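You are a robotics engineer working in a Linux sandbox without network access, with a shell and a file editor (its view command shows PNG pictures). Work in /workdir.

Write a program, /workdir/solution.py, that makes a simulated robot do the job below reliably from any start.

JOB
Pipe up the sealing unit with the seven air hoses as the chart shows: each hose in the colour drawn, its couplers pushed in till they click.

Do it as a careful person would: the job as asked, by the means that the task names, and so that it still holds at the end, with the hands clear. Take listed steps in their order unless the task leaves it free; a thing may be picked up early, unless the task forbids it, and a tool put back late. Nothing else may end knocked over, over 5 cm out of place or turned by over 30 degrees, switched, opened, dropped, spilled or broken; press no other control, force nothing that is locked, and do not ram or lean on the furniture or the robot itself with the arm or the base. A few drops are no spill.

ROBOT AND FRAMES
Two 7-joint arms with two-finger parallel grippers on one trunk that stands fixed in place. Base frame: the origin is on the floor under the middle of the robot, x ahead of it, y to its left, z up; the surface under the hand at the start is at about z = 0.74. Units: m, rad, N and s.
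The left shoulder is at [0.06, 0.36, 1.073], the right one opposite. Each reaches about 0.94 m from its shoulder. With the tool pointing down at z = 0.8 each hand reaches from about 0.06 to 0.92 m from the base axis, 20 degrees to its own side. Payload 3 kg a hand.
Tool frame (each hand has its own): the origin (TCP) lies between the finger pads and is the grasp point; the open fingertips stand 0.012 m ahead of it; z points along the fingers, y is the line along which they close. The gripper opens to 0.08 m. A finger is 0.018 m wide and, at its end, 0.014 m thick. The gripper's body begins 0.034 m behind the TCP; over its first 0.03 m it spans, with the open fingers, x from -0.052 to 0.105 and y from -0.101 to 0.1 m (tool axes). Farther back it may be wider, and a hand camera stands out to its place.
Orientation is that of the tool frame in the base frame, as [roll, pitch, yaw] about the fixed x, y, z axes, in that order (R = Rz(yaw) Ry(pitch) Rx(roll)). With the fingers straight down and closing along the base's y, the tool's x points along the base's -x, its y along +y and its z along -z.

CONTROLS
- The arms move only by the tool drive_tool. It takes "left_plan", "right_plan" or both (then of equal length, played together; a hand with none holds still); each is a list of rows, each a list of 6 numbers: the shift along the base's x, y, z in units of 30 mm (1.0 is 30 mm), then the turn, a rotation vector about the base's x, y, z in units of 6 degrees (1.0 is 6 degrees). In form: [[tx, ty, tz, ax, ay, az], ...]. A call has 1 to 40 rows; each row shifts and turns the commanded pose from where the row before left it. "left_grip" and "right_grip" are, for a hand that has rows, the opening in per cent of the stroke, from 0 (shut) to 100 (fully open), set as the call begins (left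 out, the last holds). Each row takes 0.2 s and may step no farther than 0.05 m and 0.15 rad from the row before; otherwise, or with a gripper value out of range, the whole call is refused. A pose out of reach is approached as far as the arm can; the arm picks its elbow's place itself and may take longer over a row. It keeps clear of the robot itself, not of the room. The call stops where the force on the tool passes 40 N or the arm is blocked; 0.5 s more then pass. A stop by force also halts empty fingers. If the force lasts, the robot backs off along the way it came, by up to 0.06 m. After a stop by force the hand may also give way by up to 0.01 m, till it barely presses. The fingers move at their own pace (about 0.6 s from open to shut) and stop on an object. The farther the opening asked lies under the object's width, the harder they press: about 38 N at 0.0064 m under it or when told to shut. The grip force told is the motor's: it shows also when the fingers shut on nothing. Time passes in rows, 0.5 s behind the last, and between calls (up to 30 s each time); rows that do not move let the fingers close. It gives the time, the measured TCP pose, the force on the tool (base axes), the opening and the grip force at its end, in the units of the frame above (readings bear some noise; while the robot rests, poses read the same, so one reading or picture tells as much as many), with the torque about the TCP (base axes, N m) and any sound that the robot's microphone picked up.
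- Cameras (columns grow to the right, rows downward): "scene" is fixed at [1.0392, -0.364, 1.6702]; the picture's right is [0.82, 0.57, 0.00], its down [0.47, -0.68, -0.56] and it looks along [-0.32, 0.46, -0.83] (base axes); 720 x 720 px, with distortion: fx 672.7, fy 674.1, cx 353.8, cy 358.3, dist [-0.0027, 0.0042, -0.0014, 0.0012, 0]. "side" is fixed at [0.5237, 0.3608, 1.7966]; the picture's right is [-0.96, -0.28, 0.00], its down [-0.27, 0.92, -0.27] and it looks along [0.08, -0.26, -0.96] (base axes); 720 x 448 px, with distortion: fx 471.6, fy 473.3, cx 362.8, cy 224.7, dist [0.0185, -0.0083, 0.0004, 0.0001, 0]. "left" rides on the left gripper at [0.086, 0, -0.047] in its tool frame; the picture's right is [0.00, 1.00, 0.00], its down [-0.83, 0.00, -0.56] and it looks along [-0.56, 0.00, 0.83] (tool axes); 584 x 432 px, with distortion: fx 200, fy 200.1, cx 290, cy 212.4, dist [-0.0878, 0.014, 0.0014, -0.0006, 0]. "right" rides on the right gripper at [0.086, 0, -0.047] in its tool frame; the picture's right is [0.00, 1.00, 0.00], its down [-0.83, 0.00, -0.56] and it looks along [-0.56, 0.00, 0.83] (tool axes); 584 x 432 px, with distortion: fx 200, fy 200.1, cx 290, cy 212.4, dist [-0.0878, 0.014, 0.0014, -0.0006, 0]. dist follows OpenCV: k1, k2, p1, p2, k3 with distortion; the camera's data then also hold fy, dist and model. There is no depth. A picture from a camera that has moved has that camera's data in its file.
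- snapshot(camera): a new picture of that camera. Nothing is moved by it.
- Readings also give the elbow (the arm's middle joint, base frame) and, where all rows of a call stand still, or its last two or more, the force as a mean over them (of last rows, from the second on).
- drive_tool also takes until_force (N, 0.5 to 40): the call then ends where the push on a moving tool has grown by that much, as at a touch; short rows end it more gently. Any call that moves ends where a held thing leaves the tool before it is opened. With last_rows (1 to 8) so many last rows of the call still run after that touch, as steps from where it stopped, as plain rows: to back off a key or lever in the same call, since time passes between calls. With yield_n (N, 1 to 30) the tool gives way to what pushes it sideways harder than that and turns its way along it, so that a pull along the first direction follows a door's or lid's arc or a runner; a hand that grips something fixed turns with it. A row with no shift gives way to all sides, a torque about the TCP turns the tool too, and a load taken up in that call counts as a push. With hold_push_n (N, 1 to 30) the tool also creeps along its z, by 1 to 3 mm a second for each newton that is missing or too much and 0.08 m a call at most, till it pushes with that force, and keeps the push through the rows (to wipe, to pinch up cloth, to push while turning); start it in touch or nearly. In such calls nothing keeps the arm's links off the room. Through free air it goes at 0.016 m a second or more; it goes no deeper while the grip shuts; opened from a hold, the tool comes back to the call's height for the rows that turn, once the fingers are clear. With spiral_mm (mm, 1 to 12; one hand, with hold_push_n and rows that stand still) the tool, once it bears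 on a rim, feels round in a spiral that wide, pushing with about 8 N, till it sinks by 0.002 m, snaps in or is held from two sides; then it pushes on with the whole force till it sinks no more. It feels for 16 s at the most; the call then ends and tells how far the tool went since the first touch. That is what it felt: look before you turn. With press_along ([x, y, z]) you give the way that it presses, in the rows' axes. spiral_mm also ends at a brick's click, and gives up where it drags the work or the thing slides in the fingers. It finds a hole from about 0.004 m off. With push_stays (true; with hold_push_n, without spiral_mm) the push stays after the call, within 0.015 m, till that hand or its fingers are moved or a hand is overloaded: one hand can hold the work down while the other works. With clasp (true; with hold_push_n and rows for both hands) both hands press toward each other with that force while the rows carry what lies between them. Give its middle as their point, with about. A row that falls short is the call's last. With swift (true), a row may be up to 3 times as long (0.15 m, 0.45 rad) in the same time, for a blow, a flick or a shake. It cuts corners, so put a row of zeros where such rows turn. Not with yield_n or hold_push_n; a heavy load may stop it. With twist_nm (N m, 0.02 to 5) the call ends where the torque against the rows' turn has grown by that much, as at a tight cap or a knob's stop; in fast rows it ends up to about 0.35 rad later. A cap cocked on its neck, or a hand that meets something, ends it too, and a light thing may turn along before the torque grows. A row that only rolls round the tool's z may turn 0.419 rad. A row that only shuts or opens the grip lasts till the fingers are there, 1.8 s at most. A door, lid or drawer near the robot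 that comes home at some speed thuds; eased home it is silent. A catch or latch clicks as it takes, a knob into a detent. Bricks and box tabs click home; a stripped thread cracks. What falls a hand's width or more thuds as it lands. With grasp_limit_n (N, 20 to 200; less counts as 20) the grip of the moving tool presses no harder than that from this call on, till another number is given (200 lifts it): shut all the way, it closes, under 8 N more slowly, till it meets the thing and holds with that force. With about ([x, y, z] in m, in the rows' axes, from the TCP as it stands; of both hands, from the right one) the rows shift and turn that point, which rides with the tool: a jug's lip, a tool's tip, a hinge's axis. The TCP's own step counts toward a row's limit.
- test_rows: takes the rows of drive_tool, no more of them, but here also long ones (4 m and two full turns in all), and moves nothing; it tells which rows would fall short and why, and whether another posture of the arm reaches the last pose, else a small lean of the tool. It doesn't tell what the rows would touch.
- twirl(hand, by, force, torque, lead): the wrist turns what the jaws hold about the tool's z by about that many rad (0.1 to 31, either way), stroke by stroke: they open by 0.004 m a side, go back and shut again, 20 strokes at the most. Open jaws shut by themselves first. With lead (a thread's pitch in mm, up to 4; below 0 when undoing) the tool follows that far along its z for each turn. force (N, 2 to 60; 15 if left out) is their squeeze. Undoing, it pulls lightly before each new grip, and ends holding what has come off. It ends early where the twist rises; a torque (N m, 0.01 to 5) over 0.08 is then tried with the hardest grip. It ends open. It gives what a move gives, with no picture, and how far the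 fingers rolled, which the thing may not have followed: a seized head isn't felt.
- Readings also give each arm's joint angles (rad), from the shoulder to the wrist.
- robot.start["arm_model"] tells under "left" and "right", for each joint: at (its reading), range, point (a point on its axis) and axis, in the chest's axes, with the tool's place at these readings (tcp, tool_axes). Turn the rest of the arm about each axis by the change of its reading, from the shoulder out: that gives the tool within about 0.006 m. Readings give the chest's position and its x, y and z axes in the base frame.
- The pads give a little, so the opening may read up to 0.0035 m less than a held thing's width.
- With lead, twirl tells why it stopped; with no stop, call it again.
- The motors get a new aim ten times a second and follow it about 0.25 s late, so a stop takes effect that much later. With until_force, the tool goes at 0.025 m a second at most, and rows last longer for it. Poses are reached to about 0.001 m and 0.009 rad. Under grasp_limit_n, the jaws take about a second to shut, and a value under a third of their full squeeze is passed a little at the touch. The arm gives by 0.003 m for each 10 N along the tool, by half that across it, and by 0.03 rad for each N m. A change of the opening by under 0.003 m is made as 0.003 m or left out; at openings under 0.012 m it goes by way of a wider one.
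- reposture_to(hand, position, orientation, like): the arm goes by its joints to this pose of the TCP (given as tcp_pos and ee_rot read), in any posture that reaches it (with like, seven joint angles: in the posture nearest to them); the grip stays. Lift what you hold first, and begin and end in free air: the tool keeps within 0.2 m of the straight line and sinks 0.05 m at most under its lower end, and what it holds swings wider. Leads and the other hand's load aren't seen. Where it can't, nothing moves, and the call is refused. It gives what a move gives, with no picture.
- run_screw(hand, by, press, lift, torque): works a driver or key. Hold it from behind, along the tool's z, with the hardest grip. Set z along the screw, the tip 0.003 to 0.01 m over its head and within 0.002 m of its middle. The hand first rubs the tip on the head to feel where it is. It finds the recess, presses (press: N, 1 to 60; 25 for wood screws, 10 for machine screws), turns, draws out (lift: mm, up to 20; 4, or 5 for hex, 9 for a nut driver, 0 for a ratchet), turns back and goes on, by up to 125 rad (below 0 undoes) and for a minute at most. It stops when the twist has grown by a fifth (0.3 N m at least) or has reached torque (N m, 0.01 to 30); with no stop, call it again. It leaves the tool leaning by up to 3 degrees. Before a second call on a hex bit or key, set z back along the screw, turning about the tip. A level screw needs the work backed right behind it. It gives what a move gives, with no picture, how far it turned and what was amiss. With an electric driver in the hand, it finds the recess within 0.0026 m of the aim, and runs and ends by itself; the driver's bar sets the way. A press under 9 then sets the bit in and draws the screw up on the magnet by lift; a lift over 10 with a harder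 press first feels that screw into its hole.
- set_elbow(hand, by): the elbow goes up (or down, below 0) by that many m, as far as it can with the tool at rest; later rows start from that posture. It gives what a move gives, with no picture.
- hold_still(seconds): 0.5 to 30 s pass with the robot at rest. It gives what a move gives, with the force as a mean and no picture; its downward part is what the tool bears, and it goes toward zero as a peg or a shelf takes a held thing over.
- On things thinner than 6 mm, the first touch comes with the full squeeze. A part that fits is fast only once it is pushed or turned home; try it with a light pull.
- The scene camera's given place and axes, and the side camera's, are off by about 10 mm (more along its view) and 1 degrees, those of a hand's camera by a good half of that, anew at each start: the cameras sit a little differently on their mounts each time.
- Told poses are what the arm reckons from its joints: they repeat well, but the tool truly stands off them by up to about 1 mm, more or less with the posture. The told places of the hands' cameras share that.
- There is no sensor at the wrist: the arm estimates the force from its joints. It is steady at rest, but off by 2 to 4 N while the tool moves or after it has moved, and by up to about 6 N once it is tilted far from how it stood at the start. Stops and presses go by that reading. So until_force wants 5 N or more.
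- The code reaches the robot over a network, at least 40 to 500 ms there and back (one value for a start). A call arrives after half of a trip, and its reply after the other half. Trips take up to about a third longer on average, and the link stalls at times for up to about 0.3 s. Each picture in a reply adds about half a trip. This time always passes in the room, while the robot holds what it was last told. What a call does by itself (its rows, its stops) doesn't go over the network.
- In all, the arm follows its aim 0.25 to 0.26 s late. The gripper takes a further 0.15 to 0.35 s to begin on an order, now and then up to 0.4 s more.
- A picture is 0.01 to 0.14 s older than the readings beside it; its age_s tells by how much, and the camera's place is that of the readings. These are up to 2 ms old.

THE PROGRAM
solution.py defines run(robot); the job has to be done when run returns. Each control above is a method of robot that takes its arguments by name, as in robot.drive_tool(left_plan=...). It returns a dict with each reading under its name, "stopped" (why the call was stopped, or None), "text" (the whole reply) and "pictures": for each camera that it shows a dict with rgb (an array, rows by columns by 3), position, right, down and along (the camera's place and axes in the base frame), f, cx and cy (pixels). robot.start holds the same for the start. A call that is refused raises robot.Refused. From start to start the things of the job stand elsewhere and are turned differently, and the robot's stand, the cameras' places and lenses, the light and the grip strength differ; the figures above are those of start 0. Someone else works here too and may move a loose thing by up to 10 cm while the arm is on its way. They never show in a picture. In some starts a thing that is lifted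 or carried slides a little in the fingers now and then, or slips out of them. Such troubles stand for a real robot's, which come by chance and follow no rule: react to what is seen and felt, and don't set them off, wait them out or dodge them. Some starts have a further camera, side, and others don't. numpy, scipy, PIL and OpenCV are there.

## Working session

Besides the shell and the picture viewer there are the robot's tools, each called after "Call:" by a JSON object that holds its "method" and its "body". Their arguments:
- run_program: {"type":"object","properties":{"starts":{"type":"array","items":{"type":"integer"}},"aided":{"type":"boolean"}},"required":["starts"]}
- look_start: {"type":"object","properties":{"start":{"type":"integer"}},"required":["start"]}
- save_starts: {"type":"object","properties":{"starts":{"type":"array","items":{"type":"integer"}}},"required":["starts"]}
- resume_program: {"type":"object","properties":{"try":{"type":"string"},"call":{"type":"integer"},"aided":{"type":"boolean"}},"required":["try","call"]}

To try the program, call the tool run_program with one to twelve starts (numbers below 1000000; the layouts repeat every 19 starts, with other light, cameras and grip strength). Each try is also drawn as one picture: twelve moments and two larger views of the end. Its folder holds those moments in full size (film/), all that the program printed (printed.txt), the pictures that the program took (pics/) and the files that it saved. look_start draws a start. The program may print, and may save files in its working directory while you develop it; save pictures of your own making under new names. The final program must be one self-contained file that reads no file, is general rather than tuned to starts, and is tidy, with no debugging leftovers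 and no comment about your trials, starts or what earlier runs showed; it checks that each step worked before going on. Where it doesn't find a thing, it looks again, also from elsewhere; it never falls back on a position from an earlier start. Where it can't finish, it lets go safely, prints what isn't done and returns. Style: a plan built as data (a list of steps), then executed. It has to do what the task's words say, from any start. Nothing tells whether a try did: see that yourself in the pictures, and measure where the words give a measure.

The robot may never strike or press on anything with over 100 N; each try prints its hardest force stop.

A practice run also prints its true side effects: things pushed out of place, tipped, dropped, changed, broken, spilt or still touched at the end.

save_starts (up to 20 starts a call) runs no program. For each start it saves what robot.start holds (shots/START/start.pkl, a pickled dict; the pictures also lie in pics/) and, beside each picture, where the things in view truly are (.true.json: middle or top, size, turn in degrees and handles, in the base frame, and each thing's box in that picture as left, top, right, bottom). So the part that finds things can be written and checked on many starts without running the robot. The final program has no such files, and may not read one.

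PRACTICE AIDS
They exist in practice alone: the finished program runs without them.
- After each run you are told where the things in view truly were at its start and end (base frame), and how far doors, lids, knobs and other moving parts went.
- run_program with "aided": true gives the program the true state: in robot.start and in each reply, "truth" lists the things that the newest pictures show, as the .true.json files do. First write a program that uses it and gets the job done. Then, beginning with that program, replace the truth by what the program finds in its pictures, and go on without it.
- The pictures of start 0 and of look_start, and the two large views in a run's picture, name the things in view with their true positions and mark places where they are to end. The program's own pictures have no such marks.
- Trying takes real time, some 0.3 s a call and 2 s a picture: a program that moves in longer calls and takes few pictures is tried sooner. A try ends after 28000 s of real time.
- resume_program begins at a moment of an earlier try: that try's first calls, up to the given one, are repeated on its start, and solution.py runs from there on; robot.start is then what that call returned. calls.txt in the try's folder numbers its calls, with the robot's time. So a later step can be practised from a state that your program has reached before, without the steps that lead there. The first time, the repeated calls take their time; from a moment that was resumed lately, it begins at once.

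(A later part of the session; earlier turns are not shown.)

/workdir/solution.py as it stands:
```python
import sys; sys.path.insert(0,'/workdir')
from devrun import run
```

```bash
cd /workdir && sed -n 1000,1475p core.py
```

```text
        for side, x, aside in itertools.product((1, -1), (-0.16, -0.19, -0.22, -0.25),
                                                np.arange(0.19, 0.39, 0.03)):
            tip = np.array([x, PORTS[port] + side * aside, 0.0])
            span = distance(tip, root) / HOSE_LENGTH
            if span > 0.98 or not on_table(tip, 0.04):
                continue
            outward = bearing(tip - root) + side * np.degrees(np.arccos(span))
            knee = root + HOSE_LENGTH / 2 * heading(outward)
            back = (knee - tip) / distance(knee, tip)
            way = [pose_at(place + ahead, HANG_LENGTH + z, 0) for place, z in (
                (tip, 0.055), (tip + 0.02 * back, -0.018), (tip + 0.12 * back, -0.064),
                (knee, -0.154))]
            if hold.arm.reaches(*way):
                landing = tip + 0.025 * back
                takers = self.takers(landing, bearing(-back), [mate])
                cost = (Scene.read(self.crowding, landing)[0] + 4 * abs(x + 0.2)
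                        + 1.0 * (side * (PORTS[mate] - PORTS[port]) < 0)
                        + 0.3 * (side != self.hose.bend) + 2.0 * (not takers))
                options.append((cost, way, landing))
        if not options:
            return None
        cost, way, landing = min(options, key=lambda option: option[0])
        foot = (self.hose.far or self.hose.near).place + ahead
        legs = [*self.hanging(hold, foot, way[0], HANG_LENGTH),
                Leg([*way[1:], before_port(port, 0.06, 0.04)], 0.03, 4)]
        return Move(hold.cost + cost, self, hold, legs, landing, port)

    def second_end(self, hold, port):
        """The move to a port in an arc over the other hoses."""
        middle = np.clip((hold.pose[1] + PORTS[port]) / 2, *PORTS[self.anchor] + np.r_[-0.28, 0.28])
        way = [hold.pose + [0, 0, 0.07, 0, 0], pose_at([-0.19, middle], 0.17, 0.3 * hold.pose[3]),
               before_port(port, 0.1, 0.07), before_port(port, 0.06, 0.04)]
        cost = hold.cost + 0.3 * abs(hold.arm.pose[1] - hold.pose[1])
        return Move(cost, self, hold, [Leg(way, 0.03)], hold.pose[:3], port)

    def shift(self, hold, ports):
        """The move that lays the coupler in the open, where an arm can take it to a port."""
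        coupler, options = self.hose.near, []
        length = 0.036 + hold.point * TRACE_STEP if hold.point else 0.0
        shape = np.r_[[hold.pose[:3]], self.hose.path[:(hold.point or 0) + 12:4]] - coupler.place
        for turn, x, y in itertools.product(range(-150, 181, 30), np.arange(-0.26, -0.13, 0.03),
                                            np.arange(-0.45, 0.46, 0.03)):
            place = np.array([x, y, 0.0])
            points, far = place + turned(shape, turn), distance(place, coupler.place)
            if on_table(points, 0.05) and far > 0.04:
                cost = (1.2 * Scene.read(self.crowding, place)[0] + 4 * abs(x + 0.19)
                        + 0.3 * Scene.read(self.crowding, points).mean() + abs(turn) / 400
                        + far * (1.2 if hold.point or self.anchor else 4.0))
                if self.anchor:  # a hose with much slack arches and stands its coupler on end
                    cost += 2.5 * max(self.slack([place]) - 0.1, 0)
                options.append((cost, place, points[0], turn))
        for cost, place, end, turn in sorted(options, key=lambda option: option[0]):
            yaw = hold.pose[3] + turn
            over = pose_at(place, max(length + 0.055, TRAVEL_HEIGHT), yaw)
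            way = [pose_at(place + share * (end - place), 0.03 + rest * max(length - 0.048, 0), yaw)
                   for share, rest in ((0.1, 1.0), (0.4, 0.85), (0.75, 0.45), (1.0, 0.0))]
            if (self.allows(hold, over, *way) and self.takers(place, coupler.yaw + turn, ports)
                    and hand_fits(end, yaw, self.plugged)
                    and hand_fits(place + [0.02, 0, 0], coupler.yaw + turn, self.plugged)):
                legs = (self.hanging(hold, coupler.place, over, length) if hold.point
                        else [Leg([pose_at(hold.pose, 0.085, hold.pose[3]), over])])
                return Move(hold.cost + cost - 0.5 * hold.arm.side * hold.pose[1], self, hold,
                            [*legs, Leg(way, 0.025)], place)
        return None

    def tug(self, hold):
        """The last resort: draw a pinched hose over the table, so that its coupler trails out."""
        coupler, moves = self.hose.near, []
        for place in grid(np.arange(-0.26, -0.09, 0.02), np.arange(-0.45, 0.46, 0.03),
                          0.0).reshape(-1, 3):
            over, end = (pose_at(place, z, hold.pose[3]) for z in (0.08, 0.035))
            trail = distance(hold.pose, coupler.place) / (distance(place, coupler.place) + 1e-6)
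            if trail < 0.8 and self.allows(hold, over) and hand_fits(end, end[3], self.plugged):
                landing = place + trail * (coupler.place - place)
                cost = (5 + 12 * abs(landing[0] + 0.19) + 3 * distance(place, hold.pose)
                        + Scene.read(self.crowding, landing)[0])
                way = [pose_at(hold.pose, over[2], over[3]), over, end]
                moves.append(Move(hold.cost + cost, self, hold, [Leg(way, 0.02)], landing))
        return cheapest(moves)

    def best_shift(self, ports):
        holds = [hold for arm in self.arms for hold in (self.grasp(arm), self.pinch(arm)) if hold]
        return (cheapest(self.shift(hold, ports) for hold in holds)
                or cheapest(self.tug(hold) for hold in holds if hold.point))


# ---------------------------------------------------------------- doing the job

class Setback(Exception):
    """Something went otherwise than meant and has to be tried again."""


@dataclass(eq=False)
class Step:
    """One line of the chart: a hose of this colour between two ports."""
    ports: tuple
    colour: str
    landing: float | None = None
    tries: int = 0

    def __str__(self):
        return f"{self.colour} hose from {' to '.join(self.ports)}"

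    @property
    def side(self):
        return np.sign(sum(PORTS[port] for port in self.ports))

    def coupler_in(self, port):
        return Coupler(self.colour, port_mouth(port) - [0.016, 0, 0], 0.0)


class Fitter:
    """Works through the plan with both arms and keeps track of what is plugged in."""

    def __init__(self, robot, plan):
        self.robot, self.plan = robot, plan
        self.sounds = set()              # heard and not yet dealt with
        self.plugged = set()             # ports whose coupler has clicked
        self.doubtful = set()            # ports that have to be checked by touch
        self.shunned = []                # places where a hold has failed
        self.loose = []                  # the loose hoses before the latest one was begun
        self.setbacks = self.shifts = 0  # since the latest click
        self.arms = [Arm(robot, hand, self.sounds) for hand in SIDES]

    def steps(self, ends):
        """The steps that have so many ends plugged in."""
        return [step for step in self.plan if len(self.plugged & set(step.ports)) == ends]

    # Moving.

    def go(self, arm, *waypoints, **options):
        stopped = arm.move(*waypoints, **options)
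        if stopped:
            raise Setback(stopped)

    def travel(self, arm, pose, opening=None):
        """Park the other hand, then take this one, empty, over everything to a pose."""
        for other in self.arms:
            if other is not arm:
                self.park(other)
        self.rise(arm)
        self.go(arm, pose, step=0.048, opening=opening)
        arm.untwist()

    def rise(self, arm, back=0.0):
        if arm.pose[2] < TRAVEL_HEIGHT - 0.012:
            arm.shift(x=-back, z=TRAVEL_HEIGHT - arm.pose[2], step=0.03, ease=2)

    def sink(self, arm, pose):
        """Feel the way down to a pose; tell by how much the tool stays above it."""
        heights = [z for z in (*np.arange(0.028, 0.003, -0.004), 0.002, 0.001, 0.0)
                   if pose[2] + z < arm.pose[2] + 0.001]
        arm.drive([pose + [0, 0, z, 0, 0] for z in heights], until_force=10)
        return arm.measured()[2] - pose[2]

    def park(self, arm):
        pose = np.array([-0.2, 0.5 * arm.side, 0.27, 0, 0])
        if np.abs(arm.pose - pose)[:3].max() > 0.02:
            self.rise(arm)
            arm.move(pose, step=0.048)
            arm.untwist()

    def let_go(self, arm, back=0.0):
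        arm.set_opening(max(arm.read("gripper_width") + 0.0045, 0.013))
        self.rise(arm, back)

    def recover(self):
        """Lay down whatever is still held, and get the hands clear."""
        for arm in self.arms:
            if arm.read("grip_force") > 10:
                if arm.read("gripper_width") > 0.001 and arm.pose[2] > 0.04:
                    place = [np.clip(arm.pose[0], -0.2, -0.15), arm.pose[1]]
                    arm.move(*(pose_at(place, z, arm.pose[3]) for z in (arm.pose[2], 0.04)))
                self.let_go(arm)
            self.rise(arm)

    # Looking.

    def find_unit(self):
        """Find the unit roughly by its buttons, then closely with each hand's camera."""
        self.spot_unit()
        for number, arm in enumerate(self.arms):
            for inward in (0.0, 0.05, 0.11):
                pictures = []
                for x, y, z, yaw, tilt in CALIBRATION_POSES:
                    self.travel(arm, [x, arm.side * (y - inward), z, arm.side * yaw, tilt], STROKE)
                    pictures.append(arm.snapshot())
                frame, arm.mount, sound = calibrate(pictures, arm.frame)
                if sound:
                    for each in self.arms[number:]:
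                        each.refer_to(frame)
                    break
            else:
                raise Setback("the ports of the unit cannot be made out")

    def glances(self):
        """The first pictures, then new ones, each time with a hand in another place."""
        yield self.robot.start["pictures"].values()
        for (x, y, z, yaw, tilt), arm in itertools.product(SEARCH_POSES, self.arms):
            self.go(arm, [x, arm.side * y, z, arm.side * yaw, tilt])
            yield arm.snapshot(), self.robot.snapshot(camera="scene")["pictures"]["scene"]

    def spot_unit(self):
        for pictures in self.glances():
            poses = [pose for picture in pictures for pose in unit_from_buttons(picture)]
            if poses:
                x, y, yaw = np.median(poses, 0)
                for arm in self.arms:
                    arm.refer_to(Frame(x, y, TABLE_Z, yaw))
                return
        raise Setback("the sealing unit is not in sight")

    def views(self, ys):
        """Look down on the table at these places along it; after setbacks, from others nearby."""
        x, aside, tilt = SURVEY_POSES[self.setbacks % len(SURVEY_POSES)]
        arms = sorted(self.arms, key=lambda arm: abs(arm.pose[1]))
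        views = []
        for y in sorted(ys, key=lambda y: -arms[0].side * y):
            pose = [x, y + aside, 0.22, 0, tilt]
            arm = next((arm for arm in arms if arm.reaches(pose)), None)
            if arm:
                self.travel(arm, pose, STROKE)
                views.append(arm.look())
        if not views:
            raise Setback("no hand can look at that place")
        return views

    def survey(self, ys):
        scene = Scene(self.views(ys), 0.33 if self.setbacks < 3 else 0.2)
        for step in self.steps(2):
            scene.set_aside(*map(step.coupler_in, step.ports))
        return scene

    def inspect(self):
        """Look the piping over, and tell which of the plugged ports seem to have come undone."""
        views = self.views((0.18, 0.0, -0.17))
        return {port for port in self.plugged if not looks_seated(
            min(views, key=lambda view: abs(view.origin[1] - PORTS[port])), port)}

    # Handling.

    def check_hold(self, hold):
        """Look closely at what is to be taken, and correct the hold."""
        arm, hose, pose = hold.arm, hold.hose, hold.pose
        above = pose_at(pose[:3] + 0.03 * heading(pose[3]), TRAVEL_HEIGHT - 0.01, pose[3])
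        if not arm.reaches(above):
            above[:2] = pose[:2]
        self.travel(arm, above, hold.opening)
        scene = Scene([arm.look()], 0.25)
        if hold.point:
            offsets = np.arange(-0.012, 0.0121, 0.0005)
            shifts = np.outer(offsets, heading(pose[3] + 90))
            layer = cv2.GaussianBlur(scene.layers[hose.near.colour], (0, 0), 1.0)
            match = Scene.read(layer, hose.path[hold.point - 2:hold.point + 3] + shifts[:, None])
            best = np.argmax(match.mean(1) - 15 * np.abs(offsets))
            if match[best].mean() > 0.4:
                return replace(hold, pose=pose + [*shifts[best], 0, 0])
            return None
        for coupler in scene.couplers:
            if coupler.colour == hose.near.colour and coupler.overlaps(hose.near):
                better = Choices(self, scene, scene.strand(coupler, 0.06).alone()).grasp(arm)
                if better and better.cost < hold.cost + 1.2 + 0.5 * self.setbacks:
                    return better
        return None

    def take(self, planned):
        hold = self.check_hold(planned)
        self.shunned.append(planned.pose[:3])
        if not hold:
            raise Setback("the hose does not lie as it seemed to")
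        arm = hold.arm
        if abs(hold.pose[3] - arm.pose[3]) > 20:
            self.go(arm, pose_at(hold.pose, arm.pose[2], hold.pose[3]))
        self.go(arm, *(hold.pose + [0, 0, z, 0, 0] for z in (0.075, 0.028)), step=0.025, ease=2,
                opening=hold.opening)
        if self.sink(arm, hold.pose) > 0.0045:
            raise Setback("something lies under the fingers")
        width = arm.set_opening(0.0)
        low, high = (0.0012, 0.0042) if hold.point else (0.0115, 0.0142)
        if not low < width < high:
            raise Setback(f"the fingers closed to {1000 * width:.1f} mm")
        self.shunned.pop()
        return replace(hold, pose=pose_at(hold.pose, arm.measured()[2], hold.pose[3]))

    def carry(self, arm, *legs):
        width = arm.read("gripper_width")
        for leg in legs:
            self.go(arm, *leg.waypoints, step=leg.step, ease=leg.ease)
            if arm.read("gripper_width") < max(0.3 * width, width - 0.004):
                raise Setback("the hose slipped out of the fingers")
            if leg is legs[0] and arm.pose[2] > 0.15:
                arm.untwist(0.7)

    def lay_down(self, arm, hold):
        if not hold.point:
            self.sink(arm, pose_at(arm.pose, hold.pose[2] + 0.002, arm.pose[3]))
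        self.let_go(arm)

    def push_home(self, hold, port):
        """Push the held coupler into a port, and tell whether it clicked.

        One that sits askew in the fingers jams. It is then rocked level about its tip: upward if
        the hand had to sink to find the hole, else downward.
        """
        arm, lift = hold.arm, hold.pose[2] - GRASP_HEIGHT
        ready = before_port(port, 0.034, lift) + [0, 0, 0, 0, PUSH_SAG]
        self.carry(arm, Leg([ready + [-0.01, 0, 0.003, 0, 0], ready], 0.015, 2))
        arm.settle()
        self.doubtful.add(port)
        clicked = arm.press(spiral_mm=5)
        if not clicked:
            way = 1 if arm.pose[2] < ready[2] - 0.002 else -1
            clicked = any(arm.press(0.004 * way) for _ in range(7)
                          if way * (arm.pose[2] - ready[2]) < 0.006 and arm.pose[0] < -0.0115)
        if clicked:
            arm.press()  # the click can come just short of the seat
        arm.relax()
        if not clicked:
            self.carry(arm, Leg([arm.pose - [0.02, 0, 0, 0, 0]], 0.004, 1))
        self.doubtful.discard(port)
        return clicked

    def feel_port(self, port):
        """Feel for a coupler in a port, by its ferrule, and press it home if it is there."""
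        arm = min(self.arms, key=lambda arm: (not arm.serves(port), abs(arm.pose[1] - PORTS[port])))
        self.travel(arm, before_port(port, 0.04, 0.066), 0.017)
        self.go(arm, before_port(port, 0.04, 0.024), ease=2)
        self.sink(arm, before_port(port, 0.04))
        there = arm.set_opening(0.0) > 0.0042
        self.sounds.discard("snap")
        if there:
            arm.shift(x=0.014, step=0.0008, ease=1, until_force=PUSH_FORCE + 6)
        self.doubtful.discard(port)
        if there and ("snap" in self.sounds or port in self.plugged):
            self.plugged.add(port)
            self.let_go(arm, 0.015)
        else:
            print(f"port {port} is not plugged")
            self.plugged.discard(port)
            self.recover()

    def perform(self, step, move):
        hold = self.take(move.hold)
        arm, step.landing = hold.arm, move.landing[1]
        self.carry(arm, *move.legs)
        if not move.port:
            self.lay_down(arm, hold)
            self.shifts += 1
        elif self.push_home(hold, move.port):
            print(f"{step}: clicked into port {move.port}")
            self.plugged.add(move.port)
            self.shifts = self.setbacks = 0
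            self.let_go(arm, 0.015)
        else:
            self.carry(arm, Leg([before_port(move.port, 0.09, 0.04)]))
            back = move.choices.shift(hold, [move.port])
            if back:
                step.landing = back.landing[1]
                self.carry(arm, Leg(back.legs[0].waypoints[1:]), back.legs[1])
                self.lay_down(arm, hold)
            raise Setback(f"no click at port {move.port}")

    # Choosing the next move.

    def plan_first_end(self):
        """Begin whichever step is easiest, or shift a hose so that one can be begun."""
        scene, waiting = self.survey((0.33, 0.0, -0.33)), self.steps(0)
        hoses = self.loose = scene.hoses(self.loose)
        moves, shifts = {}, []
        for hose in hoses:
            choices = Choices(self, scene, hose)
            ends = (hose.near, hose.far or hose.near)
            holds = list(filter(None, (choices.grasp(arm) for arm in self.arms)))
            base = choices.burden(hoses) - 2 * sum(e.place[0] for e in ends) + 3.0 * (not hose.far)
            costs = {step: base + self.hindrance(step, hose, hoses)
                     for step in waiting if step.colour == hose.near.colour}
            for step, hold in itertools.product(costs, holds):
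                for port, mate in itertools.permutations(step.ports):
                    move = hold.arm.serves(port) and choices.first_end(hold, port, mate)
                    if move:
                        moves[move.dearer(costs[step])] = step
            if costs:
                step = min(costs, key=costs.get)
                needless = any(hand_fits(end.place, end.yaw, self.plugged) for end in ends)
                shifts.append((costs[step] + 0.5 + needless + 0.7 * self.shifts, choices, step))
        for extra, choices, step in sorted(shifts, key=lambda shift: shift[0]):
            move = all(extra < move.cost for move in moves) and choices.best_shift(step.ports)
            if move:
                moves[move.dearer(extra)] = step
        if not moves:
            raise Setback("no hose of a wanted colour can be taken")
        return moves[cheapest(moves)], cheapest(moves)

    def hindrance(self, step, hose, hoses):
        """How much harder the other steps get if this hose is now used for this step."""
        waiting, side = self.steps(0), np.sign(hose.path[:, 1].mean())
        covered = sum(under_loop(other.near.place, step.ports) for other in hoses
                      if other.near not in (hose.near, hose.far))
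        freed = max(under_loop(hose.near.place, other.ports) for other in waiting)
        spare = (sum(h.near.colour == step.colour and h.path[:, 1].mean() * side > 0 for h in hoses)
                 > 2 * sum(other.colour == step.colour and other.side == side for other in waiting))
        return (0.7 * covered - 0.8 * freed + 1.5 * (step.side != side and not spare)
                + 2 * abs(PORTS[step.ports[0]] - PORTS[step.ports[1]]))

    def plan_second_end(self, step):
        """Follow the step's hose from its port; plug in its free end, or first shift it."""
        anchor, port = sorted(step.ports, key=lambda port: port not in self.plugged)
        step.tries += 1
        landing = PORTS[anchor] if step.landing is None else step.landing
        scene = self.survey([0.35 * PORTS[anchor] + 0.65 * landing])
        root = step.coupler_in(anchor)
        hose = next(h for h in scene.hoses(self.loose, [root]) if h.near is root).reversed()
        elsewhere = abs(hose.near.place[1] - landing) > 0.15
        if hose.near.score or elsewhere:
            step.landing = hose.near.place[1]
        if not hose.near.score and (self.setbacks < 3 or elsewhere):
            raise Setback(f"the free end of the {step} is not in sight")
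        choices = Choices(self, scene, replace(hose, far=None), anchor)
        holds = filter(None, (choices.grasp(arm) for arm in self.arms if arm.serves(port)))
        move = cheapest(choices.second_end(hold, port) for hold in holds)
        if not move or move.cost > 1.7:
            shift = choices.best_shift([port])
            move = cheapest([move, shift and shift.dearer(0.3 + 0.7 * self.shifts)])
        if not move:
            raise Setback(f"the free end of the {step} cannot be taken")
        return step, move

    def advance(self):
        """Do the next thing that the plan needs; tell whether anything was left to do."""
        if "pop" in self.sounds:
            self.doubtful |= self.inspect() or self.plugged
            self.sounds.discard("pop")
        begun = min(self.steps(1), key=lambda step: step.tries, default=None)
        if self.doubtful:
            for port in sorted(self.doubtful, key=PORTS.get):
                self.feel_port(port)
        elif begun and (begun.tries < 8 or not self.steps(0)):
            self.perform(*self.plan_second_end(begun))
        elif self.steps(0):
            self.perform(*self.plan_first_end())
        else:
            return False
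        return True

    def execute(self):
        self.find_unit()
        inspections = 2
        for _ in range(MOST_MOVES):
            try:
                if not self.advance():
                    if inspections:
                        inspections -= 1
                        self.doubtful = self.inspect()
                    if not self.doubtful:
                        return
            except Setback as setback:
                self.setbacks += 1
                if self.setbacks > MOST_SETBACKS:
                    raise
                print("trying again:", setback)
                self.recover()


def run(robot):
    plan = [Step((one, other), colour) for one, other, colour in CHART]
    fitter = Fitter(robot, plan)
    try:
        fitter.execute()
    except (Setback, robot.Refused) as setback:
        print("giving up:", setback)
        fitter.recover()
    for arm in fitter.arms:
        fitter.park(arm)
    for step in plan:
        if step not in fitter.steps(2):
            print("not done:", step)
```

```bash
cd /workdir && cp core.py solution.py && cp core.py v045.txt && python3 -c "import solution"
```

```text
(no output)
```

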